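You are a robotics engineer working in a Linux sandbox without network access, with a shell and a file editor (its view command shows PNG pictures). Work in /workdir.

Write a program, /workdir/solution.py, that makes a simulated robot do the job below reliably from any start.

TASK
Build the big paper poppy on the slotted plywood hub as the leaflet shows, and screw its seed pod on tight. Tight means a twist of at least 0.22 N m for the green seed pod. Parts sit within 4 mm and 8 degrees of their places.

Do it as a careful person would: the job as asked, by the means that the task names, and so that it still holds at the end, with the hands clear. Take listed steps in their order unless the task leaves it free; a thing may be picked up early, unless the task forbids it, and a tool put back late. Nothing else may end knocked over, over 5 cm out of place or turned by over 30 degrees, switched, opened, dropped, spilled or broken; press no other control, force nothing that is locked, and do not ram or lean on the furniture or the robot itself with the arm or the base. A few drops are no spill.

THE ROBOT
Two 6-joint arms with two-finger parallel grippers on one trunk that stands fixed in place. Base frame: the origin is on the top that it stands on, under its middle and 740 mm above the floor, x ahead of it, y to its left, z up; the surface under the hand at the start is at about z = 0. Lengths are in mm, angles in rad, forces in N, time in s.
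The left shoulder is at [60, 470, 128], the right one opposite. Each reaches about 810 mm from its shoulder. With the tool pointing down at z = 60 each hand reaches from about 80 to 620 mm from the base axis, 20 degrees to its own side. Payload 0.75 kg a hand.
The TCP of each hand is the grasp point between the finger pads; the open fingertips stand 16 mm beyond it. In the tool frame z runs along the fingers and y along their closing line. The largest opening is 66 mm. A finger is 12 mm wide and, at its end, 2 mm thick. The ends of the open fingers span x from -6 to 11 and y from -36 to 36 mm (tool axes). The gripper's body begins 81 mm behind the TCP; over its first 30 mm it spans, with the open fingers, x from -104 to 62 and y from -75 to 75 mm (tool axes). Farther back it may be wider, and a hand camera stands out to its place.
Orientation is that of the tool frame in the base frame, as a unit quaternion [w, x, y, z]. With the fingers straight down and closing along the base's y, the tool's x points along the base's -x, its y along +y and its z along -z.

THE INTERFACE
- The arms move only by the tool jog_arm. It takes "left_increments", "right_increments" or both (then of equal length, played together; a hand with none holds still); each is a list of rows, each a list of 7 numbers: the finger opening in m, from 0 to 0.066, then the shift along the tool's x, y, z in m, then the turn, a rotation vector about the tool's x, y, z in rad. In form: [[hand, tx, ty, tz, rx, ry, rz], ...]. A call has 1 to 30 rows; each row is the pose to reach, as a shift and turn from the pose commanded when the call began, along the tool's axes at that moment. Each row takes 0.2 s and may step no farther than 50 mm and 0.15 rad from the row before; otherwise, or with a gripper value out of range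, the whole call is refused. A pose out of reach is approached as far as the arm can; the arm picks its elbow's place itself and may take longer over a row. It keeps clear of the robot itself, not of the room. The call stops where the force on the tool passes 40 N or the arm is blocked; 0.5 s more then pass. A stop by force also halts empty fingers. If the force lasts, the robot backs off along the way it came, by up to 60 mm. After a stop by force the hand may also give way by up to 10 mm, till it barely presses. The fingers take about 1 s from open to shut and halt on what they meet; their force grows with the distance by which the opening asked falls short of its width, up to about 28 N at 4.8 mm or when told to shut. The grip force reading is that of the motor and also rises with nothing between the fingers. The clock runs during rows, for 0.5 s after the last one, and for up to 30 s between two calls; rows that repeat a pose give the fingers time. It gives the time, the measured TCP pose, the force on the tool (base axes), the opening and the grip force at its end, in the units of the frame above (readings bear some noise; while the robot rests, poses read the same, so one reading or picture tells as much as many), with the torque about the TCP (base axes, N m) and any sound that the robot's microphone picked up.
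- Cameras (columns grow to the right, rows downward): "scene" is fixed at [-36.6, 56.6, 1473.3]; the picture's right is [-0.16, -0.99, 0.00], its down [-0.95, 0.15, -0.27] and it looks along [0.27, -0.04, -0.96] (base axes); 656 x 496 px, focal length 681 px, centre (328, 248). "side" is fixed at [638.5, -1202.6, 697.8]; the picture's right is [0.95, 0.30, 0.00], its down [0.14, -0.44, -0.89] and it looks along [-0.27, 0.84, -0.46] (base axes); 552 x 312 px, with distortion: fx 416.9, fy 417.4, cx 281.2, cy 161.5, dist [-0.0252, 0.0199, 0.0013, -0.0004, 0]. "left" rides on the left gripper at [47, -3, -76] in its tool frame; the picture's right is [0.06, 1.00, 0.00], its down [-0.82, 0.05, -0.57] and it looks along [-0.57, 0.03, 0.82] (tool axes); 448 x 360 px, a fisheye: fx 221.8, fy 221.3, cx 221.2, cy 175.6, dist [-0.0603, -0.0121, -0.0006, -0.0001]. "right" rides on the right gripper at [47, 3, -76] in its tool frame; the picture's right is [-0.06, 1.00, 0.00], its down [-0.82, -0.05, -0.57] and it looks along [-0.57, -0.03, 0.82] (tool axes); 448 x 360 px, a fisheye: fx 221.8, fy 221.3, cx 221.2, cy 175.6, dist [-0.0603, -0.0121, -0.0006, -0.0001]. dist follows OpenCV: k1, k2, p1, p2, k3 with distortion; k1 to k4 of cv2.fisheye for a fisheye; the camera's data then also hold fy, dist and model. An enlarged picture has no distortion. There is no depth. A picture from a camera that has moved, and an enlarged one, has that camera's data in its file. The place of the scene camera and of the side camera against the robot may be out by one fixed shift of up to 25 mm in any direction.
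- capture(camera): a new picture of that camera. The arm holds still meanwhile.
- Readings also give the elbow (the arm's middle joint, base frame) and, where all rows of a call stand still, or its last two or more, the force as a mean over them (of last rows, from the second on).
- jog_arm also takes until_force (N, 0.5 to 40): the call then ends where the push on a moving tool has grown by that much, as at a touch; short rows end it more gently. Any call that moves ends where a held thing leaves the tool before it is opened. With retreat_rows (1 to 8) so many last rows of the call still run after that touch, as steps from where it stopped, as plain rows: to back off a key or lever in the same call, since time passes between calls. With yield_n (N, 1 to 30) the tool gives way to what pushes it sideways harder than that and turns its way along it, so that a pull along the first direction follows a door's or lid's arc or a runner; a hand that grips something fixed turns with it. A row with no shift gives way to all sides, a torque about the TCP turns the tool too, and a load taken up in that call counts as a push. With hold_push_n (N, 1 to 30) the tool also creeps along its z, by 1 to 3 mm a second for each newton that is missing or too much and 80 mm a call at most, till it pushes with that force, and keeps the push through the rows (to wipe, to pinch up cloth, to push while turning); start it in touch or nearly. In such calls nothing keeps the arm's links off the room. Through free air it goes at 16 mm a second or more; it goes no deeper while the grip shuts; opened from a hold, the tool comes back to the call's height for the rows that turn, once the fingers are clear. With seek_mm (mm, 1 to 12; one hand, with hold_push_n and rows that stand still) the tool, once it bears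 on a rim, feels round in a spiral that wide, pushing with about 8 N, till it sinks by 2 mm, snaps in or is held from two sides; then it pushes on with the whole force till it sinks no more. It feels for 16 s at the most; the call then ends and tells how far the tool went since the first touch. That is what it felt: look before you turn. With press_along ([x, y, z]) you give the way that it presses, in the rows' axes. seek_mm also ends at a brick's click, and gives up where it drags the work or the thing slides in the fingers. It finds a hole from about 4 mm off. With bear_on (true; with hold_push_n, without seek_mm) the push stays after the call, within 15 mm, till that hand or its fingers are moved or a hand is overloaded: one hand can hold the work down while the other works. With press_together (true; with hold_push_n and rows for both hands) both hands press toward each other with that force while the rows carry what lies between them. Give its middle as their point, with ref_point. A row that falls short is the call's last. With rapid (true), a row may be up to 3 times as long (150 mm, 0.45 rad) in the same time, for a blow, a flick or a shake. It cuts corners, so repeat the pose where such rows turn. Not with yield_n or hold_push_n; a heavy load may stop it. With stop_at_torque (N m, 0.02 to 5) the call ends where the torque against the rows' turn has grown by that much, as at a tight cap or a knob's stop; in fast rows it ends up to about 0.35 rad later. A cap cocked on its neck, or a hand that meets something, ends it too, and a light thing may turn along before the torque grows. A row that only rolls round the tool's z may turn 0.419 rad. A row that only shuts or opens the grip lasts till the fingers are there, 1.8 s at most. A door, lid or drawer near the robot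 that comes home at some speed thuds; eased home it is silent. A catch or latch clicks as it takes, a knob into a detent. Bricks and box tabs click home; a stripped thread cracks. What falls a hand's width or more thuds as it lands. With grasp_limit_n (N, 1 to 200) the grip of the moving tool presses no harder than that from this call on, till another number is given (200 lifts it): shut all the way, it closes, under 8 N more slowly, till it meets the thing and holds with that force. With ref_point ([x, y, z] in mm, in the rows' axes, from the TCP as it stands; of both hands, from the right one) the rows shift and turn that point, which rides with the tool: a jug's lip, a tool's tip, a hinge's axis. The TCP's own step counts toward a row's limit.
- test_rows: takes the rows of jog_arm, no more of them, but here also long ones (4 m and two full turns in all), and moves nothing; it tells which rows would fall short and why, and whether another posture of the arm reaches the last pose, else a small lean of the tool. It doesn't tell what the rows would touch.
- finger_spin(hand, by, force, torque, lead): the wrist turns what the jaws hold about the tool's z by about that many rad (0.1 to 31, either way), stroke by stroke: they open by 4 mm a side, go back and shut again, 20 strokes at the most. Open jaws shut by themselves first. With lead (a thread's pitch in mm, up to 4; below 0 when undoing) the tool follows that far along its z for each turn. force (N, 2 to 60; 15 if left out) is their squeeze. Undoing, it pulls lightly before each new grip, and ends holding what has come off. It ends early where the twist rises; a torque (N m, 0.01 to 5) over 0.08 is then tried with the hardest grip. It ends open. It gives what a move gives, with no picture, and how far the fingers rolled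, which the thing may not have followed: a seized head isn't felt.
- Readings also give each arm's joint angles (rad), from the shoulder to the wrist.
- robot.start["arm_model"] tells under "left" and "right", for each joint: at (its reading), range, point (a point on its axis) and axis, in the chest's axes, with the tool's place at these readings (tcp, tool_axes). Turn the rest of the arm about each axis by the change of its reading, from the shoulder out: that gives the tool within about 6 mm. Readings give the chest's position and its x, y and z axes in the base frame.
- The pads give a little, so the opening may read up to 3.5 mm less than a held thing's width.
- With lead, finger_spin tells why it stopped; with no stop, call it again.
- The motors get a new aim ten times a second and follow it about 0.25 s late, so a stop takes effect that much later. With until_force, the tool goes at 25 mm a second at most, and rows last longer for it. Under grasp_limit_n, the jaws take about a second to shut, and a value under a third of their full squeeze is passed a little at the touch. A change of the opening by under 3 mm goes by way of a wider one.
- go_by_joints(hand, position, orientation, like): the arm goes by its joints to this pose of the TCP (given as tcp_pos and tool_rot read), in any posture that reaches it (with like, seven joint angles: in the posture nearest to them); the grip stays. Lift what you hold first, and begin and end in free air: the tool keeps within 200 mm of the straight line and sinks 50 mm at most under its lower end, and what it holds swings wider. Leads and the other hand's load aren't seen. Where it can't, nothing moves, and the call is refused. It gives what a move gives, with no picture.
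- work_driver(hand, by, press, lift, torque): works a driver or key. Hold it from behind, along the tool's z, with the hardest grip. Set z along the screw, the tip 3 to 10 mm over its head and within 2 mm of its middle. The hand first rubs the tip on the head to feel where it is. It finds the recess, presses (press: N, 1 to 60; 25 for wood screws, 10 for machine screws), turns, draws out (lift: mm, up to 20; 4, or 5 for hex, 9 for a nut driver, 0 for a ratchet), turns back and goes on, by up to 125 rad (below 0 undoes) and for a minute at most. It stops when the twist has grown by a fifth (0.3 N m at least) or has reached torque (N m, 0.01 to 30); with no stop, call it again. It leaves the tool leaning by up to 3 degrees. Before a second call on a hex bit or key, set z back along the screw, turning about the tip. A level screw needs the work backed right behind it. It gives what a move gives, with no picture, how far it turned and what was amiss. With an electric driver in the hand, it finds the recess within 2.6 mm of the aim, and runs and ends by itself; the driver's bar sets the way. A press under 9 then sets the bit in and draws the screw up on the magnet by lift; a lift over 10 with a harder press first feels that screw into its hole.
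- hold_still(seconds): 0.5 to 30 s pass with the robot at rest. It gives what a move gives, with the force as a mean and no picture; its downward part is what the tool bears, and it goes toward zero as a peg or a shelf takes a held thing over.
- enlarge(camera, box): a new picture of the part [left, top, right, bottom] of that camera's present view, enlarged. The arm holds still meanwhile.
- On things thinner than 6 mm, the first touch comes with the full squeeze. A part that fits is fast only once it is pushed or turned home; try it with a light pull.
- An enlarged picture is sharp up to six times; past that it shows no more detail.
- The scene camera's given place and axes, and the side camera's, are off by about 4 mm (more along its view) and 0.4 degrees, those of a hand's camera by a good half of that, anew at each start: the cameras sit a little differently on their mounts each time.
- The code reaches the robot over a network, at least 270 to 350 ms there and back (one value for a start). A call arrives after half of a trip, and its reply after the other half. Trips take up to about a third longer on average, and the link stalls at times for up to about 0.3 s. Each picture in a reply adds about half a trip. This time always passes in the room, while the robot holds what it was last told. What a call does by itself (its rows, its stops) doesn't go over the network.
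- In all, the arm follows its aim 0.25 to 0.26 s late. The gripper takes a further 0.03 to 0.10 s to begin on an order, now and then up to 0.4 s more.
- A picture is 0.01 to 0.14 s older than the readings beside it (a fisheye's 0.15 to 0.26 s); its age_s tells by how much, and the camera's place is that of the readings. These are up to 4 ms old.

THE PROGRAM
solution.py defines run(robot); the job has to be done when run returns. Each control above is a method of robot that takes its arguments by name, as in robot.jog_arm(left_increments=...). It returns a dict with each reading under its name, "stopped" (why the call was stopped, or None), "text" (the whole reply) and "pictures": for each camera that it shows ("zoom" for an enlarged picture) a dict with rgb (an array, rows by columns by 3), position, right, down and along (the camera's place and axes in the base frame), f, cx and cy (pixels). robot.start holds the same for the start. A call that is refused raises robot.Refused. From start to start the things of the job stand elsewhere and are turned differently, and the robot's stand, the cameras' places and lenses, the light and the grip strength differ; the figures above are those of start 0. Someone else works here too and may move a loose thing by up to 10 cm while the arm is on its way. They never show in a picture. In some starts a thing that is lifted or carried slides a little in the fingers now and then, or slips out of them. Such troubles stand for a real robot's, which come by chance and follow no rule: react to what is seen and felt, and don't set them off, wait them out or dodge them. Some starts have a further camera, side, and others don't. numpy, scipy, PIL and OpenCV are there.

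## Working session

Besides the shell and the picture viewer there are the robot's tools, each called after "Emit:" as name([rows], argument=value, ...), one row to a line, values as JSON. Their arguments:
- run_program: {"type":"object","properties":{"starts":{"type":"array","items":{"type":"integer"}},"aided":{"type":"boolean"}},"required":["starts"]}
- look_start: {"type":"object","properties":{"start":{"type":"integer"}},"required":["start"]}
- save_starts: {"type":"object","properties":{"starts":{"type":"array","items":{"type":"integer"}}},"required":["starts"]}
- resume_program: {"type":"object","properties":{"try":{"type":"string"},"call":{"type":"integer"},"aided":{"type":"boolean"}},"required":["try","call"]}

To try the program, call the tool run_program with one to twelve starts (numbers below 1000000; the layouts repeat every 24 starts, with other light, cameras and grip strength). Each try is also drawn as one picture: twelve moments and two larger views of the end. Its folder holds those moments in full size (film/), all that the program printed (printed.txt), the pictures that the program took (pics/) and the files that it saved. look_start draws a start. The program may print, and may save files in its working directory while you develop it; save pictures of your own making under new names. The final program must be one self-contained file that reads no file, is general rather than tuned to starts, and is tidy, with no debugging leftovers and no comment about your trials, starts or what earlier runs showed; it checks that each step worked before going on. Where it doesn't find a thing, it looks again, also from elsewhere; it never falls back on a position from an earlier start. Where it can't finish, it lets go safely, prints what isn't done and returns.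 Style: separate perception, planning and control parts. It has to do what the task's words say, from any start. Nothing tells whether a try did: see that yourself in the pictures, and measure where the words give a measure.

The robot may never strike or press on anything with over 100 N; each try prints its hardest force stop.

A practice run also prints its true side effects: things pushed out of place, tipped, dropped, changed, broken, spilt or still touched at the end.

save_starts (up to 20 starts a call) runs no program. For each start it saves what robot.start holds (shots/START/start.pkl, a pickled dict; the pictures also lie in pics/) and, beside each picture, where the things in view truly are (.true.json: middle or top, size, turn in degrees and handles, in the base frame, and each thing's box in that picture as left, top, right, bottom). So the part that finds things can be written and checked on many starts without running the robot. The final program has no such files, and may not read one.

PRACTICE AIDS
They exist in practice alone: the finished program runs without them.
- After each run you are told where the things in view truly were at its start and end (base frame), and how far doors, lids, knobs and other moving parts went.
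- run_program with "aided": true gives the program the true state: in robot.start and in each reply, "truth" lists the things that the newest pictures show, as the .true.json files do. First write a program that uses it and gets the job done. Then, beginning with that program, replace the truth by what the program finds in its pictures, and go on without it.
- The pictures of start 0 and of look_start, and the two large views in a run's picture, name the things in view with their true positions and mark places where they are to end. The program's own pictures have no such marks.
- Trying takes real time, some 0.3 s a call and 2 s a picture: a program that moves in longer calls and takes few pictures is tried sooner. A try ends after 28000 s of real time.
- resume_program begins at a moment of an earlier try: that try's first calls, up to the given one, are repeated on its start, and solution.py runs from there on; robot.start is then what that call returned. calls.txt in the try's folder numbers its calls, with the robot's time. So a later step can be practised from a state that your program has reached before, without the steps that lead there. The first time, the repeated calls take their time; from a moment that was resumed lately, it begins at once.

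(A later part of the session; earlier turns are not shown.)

Emit:
run_program(starts=[144,146,147,149,151,154,157,159,161,163,165,167], aided=true)

```text
start 144: the program ran to its end; ended at 2250 s after 968 calls; force stops 0; side effects: none; picture: runs/047_start144/film.png
truly, at the start (base frame, mm): slotted plywood hub middle [425.0, -102.0, 30.0], turned 90.0 degrees; large red petal middle [220.0, 317.0, 36.0], turned 104.0 degrees; large red petal middle [519.0, 356.0, 8.0], turned 90.0 degrees; large red petal middle [255.0, 175.0, 36.0], turned 104.0 degrees; large red petal middle [439.0, 183.0, 22.0], turned -162.0 degrees; small orange petal middle [271.0, -9.0, 9.0], turned -7.0 degrees; small orange petal middle [478.0, -261.0, 9.0], turned -78.0 degrees; small orange petal middle [50.0, -302.0, 9.0], turned -123.0 degrees; small orange petal middle [515.0, -406.0, 9.0], turned -104.0 degrees; black stamen ring middle [440.0, 27.0, 6.0], turned 145.0 degrees; green seed pod middle [180.0, -105.0, 15.0], turned -108.0 degrees; large petal board middle [334.0, 214.0, 14.0], turned -76.0 degrees; small petal board middle [354.0, -304.0, 14.0], turned -90.0 degrees; leaflet middle [682.0, 4.0, 133.0], turned -92.0 degrees
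truly, at the end (base frame, mm): slotted plywood hub middle [553.0, 471.0, 30.0], turned -175.0 degrees; large red petal middle [563.0, 365.0, 30.0], turned -85.0 degrees; large red petal middle [447.0, 462.0, 30.0], turned -175.0 degrees; large red petal middle [658.0, 481.0, 30.0], turned 5.0 degrees; large red petal middle [542.0, 576.0, 30.0], turned 95.0 degrees; small orange petal middle [610.0, 424.0, 47.0], turned -40.0 degrees; small orange petal middle [600.0, 526.0, 47.0], turned 50.0 degrees; small orange petal middle [498.0, 519.0, 47.0], turned 140.0 degrees; small orange petal middle [505.0, 415.0, 47.0], turned -130.0 degrees; black stamen ring middle [554.0, 471.0, 45.0], turned 13.0 degrees; green seed pod middle [510.0, 477.0, 54.0], turned -144.0 degrees; small petal board middle [353.0, -304.0, 14.0], turned -90.0 degrees
220 Setback: dropped on purpose.
1021 Setback: dropped on purpose.
1119 Setback: dropped on purpose.
1182 Setback: dropped on purpose.
1246 Setback: dropped on purpose.
1373 Setback: dropped on purpose.
1403 Setback: a seed pod isn't where it was.
1597 Setback: the left arm stopped: stopped in row 4 (left hand): the held thing left the tool; the commanded pose is now the measured one.
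1758 Setback: the hub is nowhere to be seen.
1921 Setback: the hub is nowhere to be seen.
2085 Setback: the hub is nowhere to be seen.
2249 Setback: the hub is nowhere to be seen.
2249 dev limit

start 146: the program ran to its end; ended at 1111 s after 403 calls; force stops 0; side effects: none; picture: runs/047_start146/film.png
truly, at the start (base frame, mm): slotted plywood hub middle [360.0, 73.0, 30.0], turned -99.0 degrees; large red petal middle [269.0, 499.0, 8.0], turned 179.0 degrees; large red petal middle [434.0, 496.0, 8.0], turned -96.0 degrees; large red petal middle [285.0, 294.0, 36.0], turned 90.0 degrees; large red petal middle [457.0, 294.0, 36.0], turned 90.0 degrees; small orange petal middle [123.0, 89.0, 9.0], turned -140.0 degrees; small orange petal middle [458.0, -148.0, 26.0], turned -173.0 degrees; small orange petal middle [339.0, -445.0, 9.0], turned -121.0 degrees; small orange petal middle [156.0, -270.0, 9.0], turned -126.0 degrees; black stamen ring middle [148.0, 320.0, 6.0], turned -33.0 degrees; green seed pod middle [502.0, -3.0, 15.0], turned -96.0 degrees; small petal board middle [407.0, -211.0, 14.0], turned -84.0 degrees; large petal board middle [371.0, 313.0, 14.0], turned -90.0 degrees; leaflet middle [683.0, 14.0, 133.0], turned -82.0 degrees
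truly, at the end (base frame, mm): slotted plywood hub middle [483.0, 514.0, 51.0], turned -99.0 degrees; large red petal middle [269.0, 499.0, 8.0], turned 179.0 degrees; large red petal middle [434.0, 497.0, 12.0], turned -103.0 degrees; large red petal middle [285.0, 294.0, 36.0], turned 90.0 degrees; large red petal middle [457.0, 294.0, 36.0], turned 90.0 degrees; small orange petal middle [101.0, 166.0, 9.0], turned 179.0 degrees; small orange petal middle [458.0, -148.0, 26.0], turned -173.0 degrees; small orange petal middle [339.0, -445.0, 9.0], turned -121.0 degrees; small orange petal middle [156.0, -270.0, 9.0], turned -126.0 degrees; black stamen ring middle [148.0, 320.0, 6.0], turned -33.0 degrees; green seed pod middle [502.0, -3.0, 15.0], turned -96.0 degrees
176 Setback: dropped on purpose.
330 Setback: the hub is nowhere to be seen.
485 Setback: the hub is nowhere to be seen.
642 Setback: the hub is nowhere to be seen.
798 Setback: the hub is nowhere to be seen.
956 Setback: the hub is nowhere to be seen.
1110 Setback: the hub is nowhere to be seen.
1110 dev limit

start 147: the program ran to its end; ended at 1176 s after 441 calls; force stops 0; side effects: none; picture: runs/047_start147/film.png
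truly, at the start (base frame, mm): slotted plywood hub middle [475.0, -131.0, 30.0], turned -84.0 degrees; large red petal middle [187.0, 322.0, 8.0], turned 117.0 degrees; large red petal middle [502.0, 375.0, 8.0], turned 128.0 degrees; large red petal middle [318.0, 93.0, 36.0], turned 93.0 degrees; large red petal middle [490.0, 101.0, 36.0], turned 93.0 degrees; small orange petal middle [109.0, -281.0, 9.0], turned 116.0 degrees; small orange petal middle [492.0, -309.0, 12.0], turned -69.0 degrees; small orange petal middle [212.0, -565.0, 9.0], turned 108.0 degrees; small orange petal middle [565.0, -495.0, 9.0], turned 116.0 degrees; black stamen ring middle [153.0, 101.0, 6.0], turned 172.0 degrees; green seed pod middle [342.0, -181.0, 15.0], turned 166.0 degrees; small petal board middle [381.0, -383.0, 14.0], turned -104.0 degrees; large petal board middle [403.0, 116.0, 14.0], turned -87.0 degrees; notebook middle [690.0, -720.0, 7.0], turned -82.0 degrees; leaflet middle [696.0, -151.0, 133.0], turned -89.0 degrees
truly, at the end (base frame, mm): slotted plywood hub middle [462.0, -506.0, 48.0], turned -84.0 degrees; large red petal middle [187.0, 322.0, 8.0], turned 117.0 degrees; large red petal middle [502.0, 375.0, 8.0], turned 128.0 degrees; large red petal middle [318.0, 93.0, 36.0], turned 93.0 degrees; large red petal middle [490.0, 101.0, 36.0], turned 93.0 degrees; small orange petal middle [109.0, -281.0, 9.0], turned 116.0 degrees; small orange petal middle [492.0, -309.0, 12.0], turned -69.0 degrees; small orange petal middle [212.0, -565.0, 9.0], turned 108.0 degrees; small orange petal middle [562.0, -492.0, 11.0], turned 103.0 degrees; black stamen ring middle [76.0, 110.0, 6.0], turned 172.0 degrees; green seed pod middle [386.0, -221.0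, 15.0], turned 167.0 degrees
207 Setback: dropped on purpose.
366 Setback: the hub is nowhere to be seen.
528 Setback: the hub is nowhere to be seen.
690 Setback: the hub is nowhere to be seen.
853 Setback: the hub is nowhere to be seen.
1014 Setback: the hub is nowhere to be seen.
1175 Setback: the hub is nowhere to be seen.
1175 dev limit

start 149: the program ran to its end; ended at 1188 s after 445 calls; force stops 0; side effects: none; picture: runs/047_start149/film.png
truly, at the start (base frame, mm): slotted plywood hub middle [468.0, -26.0, 30.0], turned -11.0 degrees; large red petal middle [255.0, 377.0, 8.0], turned 108.0 degrees; large red petal middle [455.0, 413.0, 8.0], turned 55.0 degrees; large red petal middle [150.0, 183.0, 8.0], turned -139.0 degrees; large red petal middle [457.0, 194.0, 36.0], turned 90.0 degrees; small orange petal middle [96.0, -247.0, 9.0], turned -67.0 degrees; small orange petal middle [451.0, -210.0, 24.0], turned -109.0 degrees; small orange petal middle [272.0, -473.0, 9.0], turned 45.0 degrees; small orange petal middle [413.0, -510.0, 9.0], turned -82.0 degrees; black stamen ring middle [178.0, 11.0, 6.0], turned 108.0 degrees; green seed pod middle [295.0, 7.0, 15.0], turned -52.0 degrees; large petal board middle [371.0, 213.0, 14.0], turned -90.0 degrees; small petal board middle [367.0, -299.0, 14.0], turned -90.0 degrees; leaflet middle [683.0, 39.0, 133.0], turned -91.0 degrees
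truly, at the end (base frame, mm): slotted plywood hub middle [411.0, -507.0, 58.0], turned -11.0 degrees; large red petal middle [255.0, 377.0, 8.0], turned 108.0 degrees; large red petal middle [455.0, 413.0, 8.0], turned 55.0 degrees; large red petal middle [150.0, 183.0, 8.0], turned -139.0 degrees; large red petal middle [457.0, 194.0, 36.0], turned 90.0 degrees; small orange petal middle [96.0, -247.0, 9.0], turned -67.0 degrees; small orange petal middle [451.0, -210.0, 24.0], turned -110.0 degrees; small orange petal middle [272.0, -473.0, 9.0], turned 45.0 degrees; small orange petal middle [413.0, -512.0, 9.0], turned -81.0 degrees; black stamen ring middle [4.0, 147.0, 6.0], turned 109.0 degrees; green seed pod middle [81.0, -90.0, 15.0], turned -34.0 degrees; small petal board middle [367.0, -299.0, 14.0], turned -90.0 degrees
111 Setback: the seed pod has moved.
258 Setback: dropped on purpose.
412 Setback: the hub is nowhere to be seen.
566 Setback: the hub is nowhere to be seen.
722 Setback: the hub is nowhere to be seen.
878 Setback: the hub is nowhere to be seen.
1033 Setback: the hub is nowhere to be seen.
1187 Setback: the hub is nowhere to be seen.
1187 dev limit

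start 151: the program ran to its end; ended at 1232 s after 660 calls; force stops 0; side effects: none; picture: runs/047_start151/film.png
truly, at the start (base frame, mm): slotted plywood hub middle [385.0, 59.0, 30.0], turned -174.0 degrees; large red petal middle [297.0, 477.0, 8.0], turned -12.0 degrees; large red petal middle [588.0, 440.0, 8.0], turned -174.0 degrees; large red petal middle [95.0, 219.0, 8.0], turned 167.0 degrees; large red petal middle [466.0, 252.0, 36.0], turned 92.0 degrees; small orange petal middle [123.0, -144.0, 9.0], turned -124.0 degrees; small orange petal middle [472.0, -165.0, 22.0], turned 136.0 degrees; small orange petal middle [270.0, -391.0, 9.0], turned -15.0 degrees; small orange petal middle [432.0, -416.0, 9.0], turned 130.0 degrees; black stamen ring middle [176.0, 12.0, 6.0], turned -5.0 degrees; green seed pod middle [516.0, -32.0, 15.0], turned -140.0 degrees; large petal board middle [379.0, 269.0, 14.0], turned -88.0 degrees; small petal board middle [354.0, -204.0, 14.0], turned -90.0 degrees; leaflet middle [686.0, 7.0, 133.0], turned -83.0 degrees
truly, at the end (base frame, mm): slotted plywood hub middle [314.0, 23.0, 30.0], turned -37.0 degrees; large red petal middle [250.0, -62.0, 30.0], turned -127.0 degrees; large red petal middle [399.0, -41.0, 30.0], turned -37.0 degrees; large red petal middle [378.0, 107.0, 30.0], turned 53.0 degrees; large red petal middle [229.0, 86.0, 30.0], turned 143.0 degrees; small orange petal middle [303.0, 95.0, 47.0], turned 98.0 degrees; small orange petal middle [241.0, 12.0, 47.0], turned -172.0 degrees; small orange petal middle [324.0, -50.0, 47.0], turned -82.0 degrees; small orange petal middle [386.0, 32.0, 47.0], turned 8.0 degrees; black stamen ring middle [314.0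, 23.0, 45.0], turned -105.0 degrees; green seed pod middle [516.0, -32.0, 15.0], turned -140.0 degrees; small petal board middle [354.0, -204.0, 14.0], turned -90.0 degrees; large petal board middle [378.0, 269.0, 14.0], turned -88.0 degrees; leaflet middle [686.0, 7.0, 133.0], turned -83.0 degrees
215 Setback: something has slipped in the left hand.
868 Setback: dropped on purpose.
950 Setback: dropped on purpose.
1007 Setback: dropped on purpose.
1049 Setback: dropped on purpose.
1125 Setback: the stamen ring doesn't sit right.
1146 Setback: the stamen ring doesn't sit right.
1168 Setback: the stamen ring doesn't sit right.
1189 Setback: the stamen ring doesn't sit right.
1210 Setback: the stamen ring doesn't sit right.
1231 Setback: the stamen ring doesn't sit right.
1231 dev limit

start 154: the program ran to its end; ended at 924 s after 490 calls; force stops 0; side effects: none; picture: runs/047_start154/film.png
truly, at the start (base frame, mm): slotted plywood hub middle [370.0, 5.0, 30.0], turned 92.0 degrees; large red petal middle [274.0, 444.0, 10.0], turned -16.0 degrees; large red petal middle [544.0, 539.0, 8.0], turned 36.0 degrees; large red petal middle [281.0, 197.0, 23.0], turned 102.0 degrees; large red petal middle [451.0, 287.0, 17.0], turned -144.0 degrees; small orange petal middle [171.0, -120.0, 9.0], turned -36.0 degrees; small orange petal middle [465.0, -164.0, 17.0], turned -177.0 degrees; small orange petal middle [218.0, -341.0, 9.0], turned 102.0 degrees; small orange petal middle [390.0, -406.0, 9.0], turned -103.0 degrees; black stamen ring middle [76.0, 182.0, 6.0], turned 25.0 degrees; green seed pod middle [496.0, 60.0, 15.0], turned 73.0 degrees; small petal board middle [354.0, -204.0, 14.0], turned -90.0 degrees; large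 petal board middle [359.0, 306.0, 14.0], turned -87.0 degrees; leaflet middle [671.0, 129.0, 133.0], turned -96.0 degrees
truly, at the end (base frame, mm): slotted plywood hub middle [255.0, 27.0, 30.0], turned 63.0 degrees; large red petal middle [160.0, 74.0, 30.0], turned 153.0 degrees; large red petal middle [207.0, -68.0, 30.0], turned -117.0 degrees; large red petal middle [302.0, 122.0, 30.0], turned 63.0 degrees; large red petal middle [350.0, -20.0, 30.0], turned -27.0 degrees; small orange petal middle [186.0, 3.0, 47.0], turned -162.0 degrees; small orange petal middle [278.0, -43.0, 47.0], turned -72.0 degrees; small orange petal middle [324.0, 50.0, 47.0], turned 18.0 degrees; small orange petal middle [232.0, 96.0, 47.0], turned 108.0 degrees; black stamen ring middle [255.0, 27.0, 45.0], turned 167.0 degrees; green seed pod middle [496.0, 60.0, 15.0], turned 73.0 degrees; small petal board middle [354.0, -204.0, 14.0], turned -90.0 degrees; large petal board middle [359.0, 306.0, 14.0], turned -87.0 degrees; leaflet middle [671.0, 129.0, 133.0], turned -96.0 degrees
176 Setback: dropped on purpose.
770 Setback: dropped on purpose.
801 Setback: the stamen ring doesn't sit right.
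825 Setback: the stamen ring doesn't sit right.
850 Setback: the stamen ring doesn't sit right.
874 Setback: the stamen ring doesn't sit right.
899 Setback: the stamen ring doesn't sit right.
923 Setback: the stamen ring doesn't sit right.
923 dev limit

start 157: the program ran to its end; ended at 1683 s after 827 calls; force stops 0; side effects: none; picture: runs/047_start157/film.png
truly, at the start (base frame, mm): slotted plywood hub middle [415.0, -7.0, 30.0], turned -12.0 degrees; large red petal middle [261.0, 505.0, 8.0], turned 85.0 degrees; large red petal middle [478.0, 470.0, 8.0], turned -28.0 degrees; large red petal middle [235.0, 244.0, 36.0], turned 90.0 degrees; large red petal middle [422.0, 227.0, 18.0], turned -167.0 degrees; small orange petal middle [10.0, -247.0, 9.0], turned 145.0 degrees; small orange petal middle [492.0, -245.0, 9.0], turned 47.0 degrees; small orange petal middle [121.0, -10.0, 9.0], turned 171.0 degrees; small orange petal middle [323.0, -522.0, 9.0], turned -63.0 degrees; black stamen ring middle [275.0, 106.0, 6.0], turned 57.0 degrees; green seed pod middle [179.0, -123.0, 15.0], turned 13.0 degrees; large petal board middle [321.0, 263.0, 14.0], turned -90.0 degrees; small petal board middle [304.0, -254.0, 14.0], turned -90.0 degrees; leaflet middle [647.0, 51.0, 133.0], turned -89.0 degrees
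truly, at the end (base frame, mm): slotted plywood hub middle [328.0, 15.0, 30.0], turned -27.0 degrees; large red petal middle [234.0, 62.0, 30.0], turned 153.0 degrees; large red petal middle [281.0, -80.0, 30.0], turned -117.0 degrees; large red petal middle [423.0, -33.0, 30.0], turned -27.0 degrees; large red petal middle [376.0, 109.0, 30.0], turned 63.0 degrees; small orange petal middle [351.0, -55.0, 47.0], turned -72.0 degrees; small orange petal middle [398.0, 38.0, 47.0], turned 18.0 degrees; small orange petal middle [259.0, -8.0, 47.0], turned -162.0 degrees; small orange petal middle [306.0, 84.0, 47.0], turned 108.0 degrees; black stamen ring middle [328.0, 15.0, 45.0], turned 165.0 degrees; green seed pod middle [328.0, 15.0, 73.0], turned 122.0 degrees; large petal board middle [322.0, 263.0, 14.0], turned -90.0 degrees; small petal board middle [304.0, -254.0, 14.0], turned -90.0 degrees; leaflet middle [647.0, 51.0, 133.0], turned -89.0 degrees
108 Setback: the stamen ring has moved.
191 Setback: dropped on purpose.
860 Setback: dropped on purpose.
948 Setback: dropped on purpose.
991 Setback: dropped on purpose.
1042 Setback: dropped on purpose.
1152 Setback: dropped on purpose.
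1288 Setback: dropped on purpose.
1366 Setback: a seed pod isn't where it was.
1681 dev limit

start 159: the program ran to its end; ended at 1261 s after 659 calls; force stops 0; side effects: none; picture: runs/047_start159/film.png
truly, at the start (base frame, mm): slotted plywood hub middle [336.0, 39.0, 30.0], turned -179.0 degrees; large red petal middle [255.0, 519.0, 8.0], turned -164.0 degrees; large red petal middle [474.0, 549.0, 8.0], turned 179.0 degrees; large red petal middle [182.0, 257.0, 16.0], turned -79.0 degrees; large red petal middle [401.0, 232.0, 36.0], turned 80.0 degrees; small orange petal middle [305.0, -142.0, 53.0], turned -89.0 degrees; small orange petal middle [520.0, 40.0, 9.0], turned -43.0 degrees; small orange petal middle [164.0, -319.0, 9.0], turned 156.0 degrees; small orange petal middle [540.0, -328.0, 9.0], turned 108.0 degrees; black stamen ring middle [174.0, -1.0, 6.0], turned -169.0 degrees; green seed pod middle [525.0, -114.0, 15.0], turned -153.0 degrees; small petal board middle [375.0, -159.0, 14.0], turned -89.0 degrees; large petal board middle [319.0, 265.0, 14.0], turned -100.0 degrees; leaflet middle [699.0, 40.0, 133.0], turned -89.0 degrees
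truly, at the end (base frame, mm): slotted plywood hub middle [250.0, 30.0, 30.0], turned 168.0 degrees; large red petal middle [353.0, 7.0, 30.0], turned -12.0 degrees; large red petal middle [273.0, 134.0, 30.0], turned 78.0 degrees; large red petal middle [146.0, 52.0, 30.0], turned 168.0 degrees; large red petal middle [227.0, -73.0, 30.0], turned -102.0 degrees; small orange petal middle [312.0, 69.0, 47.0], turned 33.0 degrees; small orange petal middle [289.0, -31.0, 47.0], turned -57.0 degrees; small orange petal middle [210.0, 92.0, 47.0], turned 123.0 degrees; small orange petal middle [188.0, -10.0, 47.0], turned -147.0 degrees; black stamen ring middle [250.0, 31.0, 45.0], turned -106.0 degrees; green seed pod middle [525.0, -114.0, 15.0], turned -153.0 degrees; small petal board middle [374.0, -159.0, 14.0], turned -89.0 degrees; large petal board middle [318.0, 266.0, 14.0], turned -100.0 degrees
168 Setback: dropped on purpose.
813 Setback: dropped on purpose.
889 Setback: dropped on purpose.
1009 Setback: dropped on purpose.
1056 Setback: dropped on purpose.
1144 Setback: the stamen ring doesn't sit right.
1167 Setback: the stamen ring doesn't sit right.
1190 Setback: the stamen ring doesn't sit right.
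1214 Setback: the stamen ring doesn't sit right.
1237 Setback: the stamen ring doesn't sit right.
1260 Setback: the stamen ring doesn't sit right.
1260 dev limit

start 161: the program ran to its end; ended at 2728 s after 1233 calls; force stops 0; side effects: none; picture: runs/047_start161/film.png
truly, at the start (base frame, mm): slotted plywood hub middle [355.0, -1.0, 30.0], turned -176.0 degrees; large red petal middle [235.0, 505.0, 8.0], turned 53.0 degrees; large red petal middle [537.0, 503.0, 8.0], turned 74.0 degrees; large red petal middle [301.0, 253.0, 36.0], turned 74.0 degrees; large red petal middle [467.0, 207.0, 36.0], turned 74.0 degrees; small orange petal middle [173.0, 1.0, 9.0], turned -70.0 degrees; small orange petal middle [509.0, -176.0, 9.0], turned -65.0 degrees; small orange petal middle [125.0, -283.0, 23.0], turned 71.0 degrees; small orange petal middle [525.0, -368.0, 9.0], turned -102.0 degrees; black stamen ring middle [142.0, 233.0, 6.0], turned 138.0 degrees; green seed pod middle [511.0, 43.0, 15.0], turned -74.0 degrees; large petal board middle [389.0, 248.0, 14.0], turned -106.0 degrees; small petal board middle [245.0, -223.0, 14.0], turned -118.0 degrees; leaflet middle [712.0, 49.0, 133.0], turned -89.0 degrees
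truly, at the end (base frame, mm): slotted plywood hub middle [323.0, 9.0, 30.0], turned -158.0 degrees; large red petal middle [285.0, 108.0, 30.0], turned 112.0 degrees; large red petal middle [422.0, 49.0, 30.0], turned 21.0 degrees; large red petal middle [362.0, -90.0, 30.0], turned -68.0 degrees; large red petal middle [225.0, -30.0, 30.0], turned -158.0 degrees; small orange petal middle [390.0, -21.0, 47.0], turned -23.0 degrees; small orange petal middle [293.0, -58.0, 47.0], turned -113.0 degrees; small orange petal middle [256.0, 38.0, 47.0], turned 157.0 degrees; small orange petal middle [352.0, 76.0, 47.0], turned 66.0 degrees; black stamen ring middle [323.0, 9.0, 45.0], turned 18.0 degrees; green seed pod middle [323.0, 9.0, 73.0], turned -16.0 degrees; small petal board middle [245.0, -223.0, 14.0], turned -118.0 degrees; large petal board middle [387.0, 249.0, 14.0], turned -106.0 degrees; leaflet middle [712.0, 49.0, 133.0], turned -89.0 degrees
1803 Setback: dropped on purpose.
1856 Setback: dropped on purpose.
1928 Setback: dropped on purpose.
2073 Setback: dropped on purpose.
2102 Setback: a seed pod isn't where it was.
2404 Setback: dropped on purpose.
2727 dev limit

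start 163: the program ran to its end; ended at 2595 s after 1183 calls; force stops 0; side effects: none; picture: runs/047_start163/film.png
truly, at the start (base frame, mm): slotted plywood hub middle [424.0, 151.0, 30.0], turned 40.0 degrees; large red petal middle [264.0, 588.0, 8.0], turned 20.0 degrees; large red petal middle [546.0, 556.0, 8.0], turned 96.0 degrees; large red petal middle [250.0, 345.0, 36.0], turned 93.0 degrees; large red petal middle [422.0, 353.0, 36.0], turned 93.0 degrees; small orange petal middle [24.0, 132.0, 9.0], turned 175.0 degrees; small orange petal middle [440.0, -110.0, 9.0], turned -136.0 degrees; small orange petal middle [173.0, -286.0, 9.0], turned -18.0 degrees; small orange petal middle [445.0, -320.0, 9.0], turned 5.0 degrees; black stamen ring middle [233.0, 151.0, 6.0], turned -118.0 degrees; green seed pod middle [182.0, -15.0, 15.0], turned 124.0 degrees; small petal board middle [274.0, -163.0, 14.0], turned -101.0 degrees; large petal board middle [335.0, 368.0, 14.0], turned -87.0 degrees; leaflet middle [656.0, 112.0, 133.0], turned -89.0 degrees
truly, at the end (base frame, mm): slotted plywood hub middle [465.0, -330.0, 30.0], turned 11.0 degrees; large red petal middle [569.0, -311.0, 30.0], turned 11.0 degrees; large red petal middle [445.0, -226.0, 30.0], turned 101.0 degrees; large red petal middle [360.0, -350.0, 30.0], turned -170.0 degrees; large red petal middle [484.0, -435.0, 30.0], turned -79.0 degrees; small orange petal middle [525.0, -371.0, 47.0], turned -35.0 degrees; small orange petal middle [423.0, -391.0, 47.0], turned -124.0 degrees; small orange petal middle [404.0, -289.0, 47.0], turned 146.0 degrees; small orange petal middle [508.0, -271.0, 47.0], turned 56.0 degrees; black stamen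 ring middle [465.0, -331.0, 45.0], turned 120.0 degrees; green seed pod middle [465.0, -330.0, 73.0], turned 10.0 degrees; notebook middle [640.0, -470.0, 7.0], turned -82.0 degrees; small petal board middle [274.0, -163.0, 14.0], turned -101.0 degrees
43 Setback: the views of the hub disagree.
264 Setback: dropped on purpose.
446 Setback: a small petal isn't where it was.
1364 Setback: dropped on purpose.
1523 Setback: dropped on purpose.
1567 Setback: dropped on purpose.
1627 Setback: the hub isn't where it was.
1749 Setback: dropped on purpose.
2302 Setback: dropped on purpose.
2425 Setback: the fingers have landed on something.
2593 dev limit

start 165: the program ran to its end; ended at 2478 s after 1076 calls; force stops 0; side effects: pp large1 on the floor; pp small0 on the floor; pp small3 on the floor; picture: runs/047_start165/film.png
truly, at the start (base frame, mm): slotted plywood hub middle [473.0, 34.0, 30.0], turned 93.0 degrees; large red petal middle [261.0, 488.0, 8.0], turned 163.0 degrees; large red petal middle [463.0, 405.0, 9.0], turned -43.0 degrees; large red petal middle [268.0, 247.0, 36.0], turned 84.0 degrees; large red petal middle [439.0, 228.0, 36.0], turned 84.0 degrees; small orange petal middle [28.0, -139.0, 9.0], turned 135.0 degrees; small orange petal middle [471.0, -186.0, 11.0], turned -134.0 degrees; small orange petal middle [259.0, -382.0, 9.0], turned 49.0 degrees; small orange petal middle [423.0, -346.0, 9.0], turned 4.0 degrees; black stamen ring middle [272.0, 5.0, 6.0], turned -44.0 degrees; green seed pod middle [186.0, -16.0, 15.0], turned -68.0 degrees; large petal board middle [355.0, 256.0, 14.0], turned -96.0 degrees; small petal board middle [346.0, -184.0, 14.0], turned -99.0 degrees; leaflet middle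 [701.0, 95.0, 133.0], turned -94.0 degrees
truly, at the end (base frame, mm): slotted plywood hub middle [373.0, -538.0, 30.0], turned -100.0 degrees; large red petal middle [390.0, -434.0, 30.0], turned 80.0 degrees; large red petal middle [286.0, -719.0, -720.0], turned -178.0 degrees; large red petal middle [269.0, -522.0, 30.0], turned 170.0 degrees; large red petal middle [478.0, -557.0, 30.0], turned -9.0 degrees; small orange petal middle [260.0, -661.0, -722.0], turned 109.0 degrees; small orange petal middle [435.0, -485.0, 43.0], turned 35.0 degrees; small orange petal middle [331.0, -478.0, 47.0], turned 125.0 degrees; small orange petal middle [487.0, -774.0, -731.0], turned 76.0 degrees; black stamen ring middle [427.0, -605.0, 18.0], turned -115.0 degrees; green seed pod middle [426.0, -406.0, 17.0], turned 143.0 degrees; small petal board middle [346.0, -184.0, 14.0], turned -99.0 degrees
157 Setback: the seed pod has moved.
246 Setback: dropped on purpose.
568 Setback: the left arm stopped: stopped in row 6 (left hand): the held thing left the tool; the commanded pose is now the measured one.
1133 Setback: dropped on purpose.
1219 Setback: dropped on purpose.
1270 Setback: dropped on purpose.
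1334 Setback: dropped on purpose.
1449 Setback: dropped on purpose.
1591 Setback: dropped on purpose.
1621 Setback: a seed pod isn't where it was.
1826 Setback: the right arm stopped: stopped in row 9 (right hand): the held thing left the tool; the commanded pose is now the measured one.
1989 Setback: the hub is nowhere to be seen.
2151 Setback: the hub is nowhere to be seen.
2315 Setback: the hub is nowhere to be seen.
2477 Setback: the hub is nowhere to be seen.
2477 dev limit

start 167: the program ran to its end; ended at 1480 s after 736 calls; force stops 0; side effects: none; picture: runs/047_start167/film.png
truly, at the start (base frame, mm): slotted plywood hub middle [394.0, 168.0, 30.0], turned -103.0 degrees; large red petal middle [297.0, 594.0, 8.0], turned 111.0 degrees; large red petal middle [508.0, 561.0, 8.0], turned 8.0 degrees; large red petal middle [223.0, 347.0, 36.0], turned 89.0 degrees; large red petal middle [395.0, 344.0, 36.0], turned 89.0 degrees; small orange petal middle [168.0, 28.0, 9.0], turned 0.0 degrees; small orange petal middle [423.0, -86.0, 53.0], turned -90.0 degrees; small orange petal middle [200.0, -286.0, 9.0], turned -12.0 degrees; small orange petal middle [510.0, -294.0, 9.0], turned -15.0 degrees; black stamen ring middle [233.0, 165.0, 6.0], turned -3.0 degrees; green seed pod middle [386.0, 40.0, 15.0], turned -83.0 degrees; small petal board middle [354.0, -104.0, 14.0], turned -90.0 degrees; large petal board middle [309.0, 364.0, 14.0], turned -91.0 degrees; leaflet middle [607.0, 148.0, 133.0], turned -94.0 degrees
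truly, at the end (base frame, mm): slotted plywood hub middle [228.0, 62.0, 30.0], turned -104.0 degrees; large red petal middle [125.0, 88.0, 30.0], turned 166.0 degrees; large red petal middle [331.0, 36.0, 30.0], turned -14.0 degrees; large red petal middle [254.0, 165.0, 30.0], turned 76.0 degrees; large red petal middle [202.0, -41.0, 30.0], turned -104.0 degrees; small orange petal middle [291.0, 99.0, 47.0], turned 31.0 degrees; small orange petal middle [165.0, 24.0, 47.0], turned -149.0 degrees; small orange petal middle [190.0, 124.0, 47.0], turned 121.0 degrees; small orange petal middle [265.0, -1.0, 47.0], turned -59.0 degrees; black stamen ring middle [228.0, 62.0, 45.0], turned -137.0 degrees; green seed pod middle [301.0, 47.0, 47.0], turned 67.0 degrees; large petal board middle [308.0, 365.0, 14.0], turned -91.0 degrees; leaflet middle [607.0, 148.0, 133.0], turned -94.0 degrees
887 Setback: dropped on purpose.
932 Setback: dropped on purpose.
974 Setback: dropped on purpose.
1078 Setback: dropped on purpose.
1166 Setback: a seed pod isn't where it was.
1247 Setback: a seed pod isn't where it was.
1332 Setback: the seed pod has moved.
1357 Setback: a seed pod isn't where it was.
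1447 Setback: the seed pod has moved.
1479 Setback: a seed pod isn't where it was.
1479 dev limit
```

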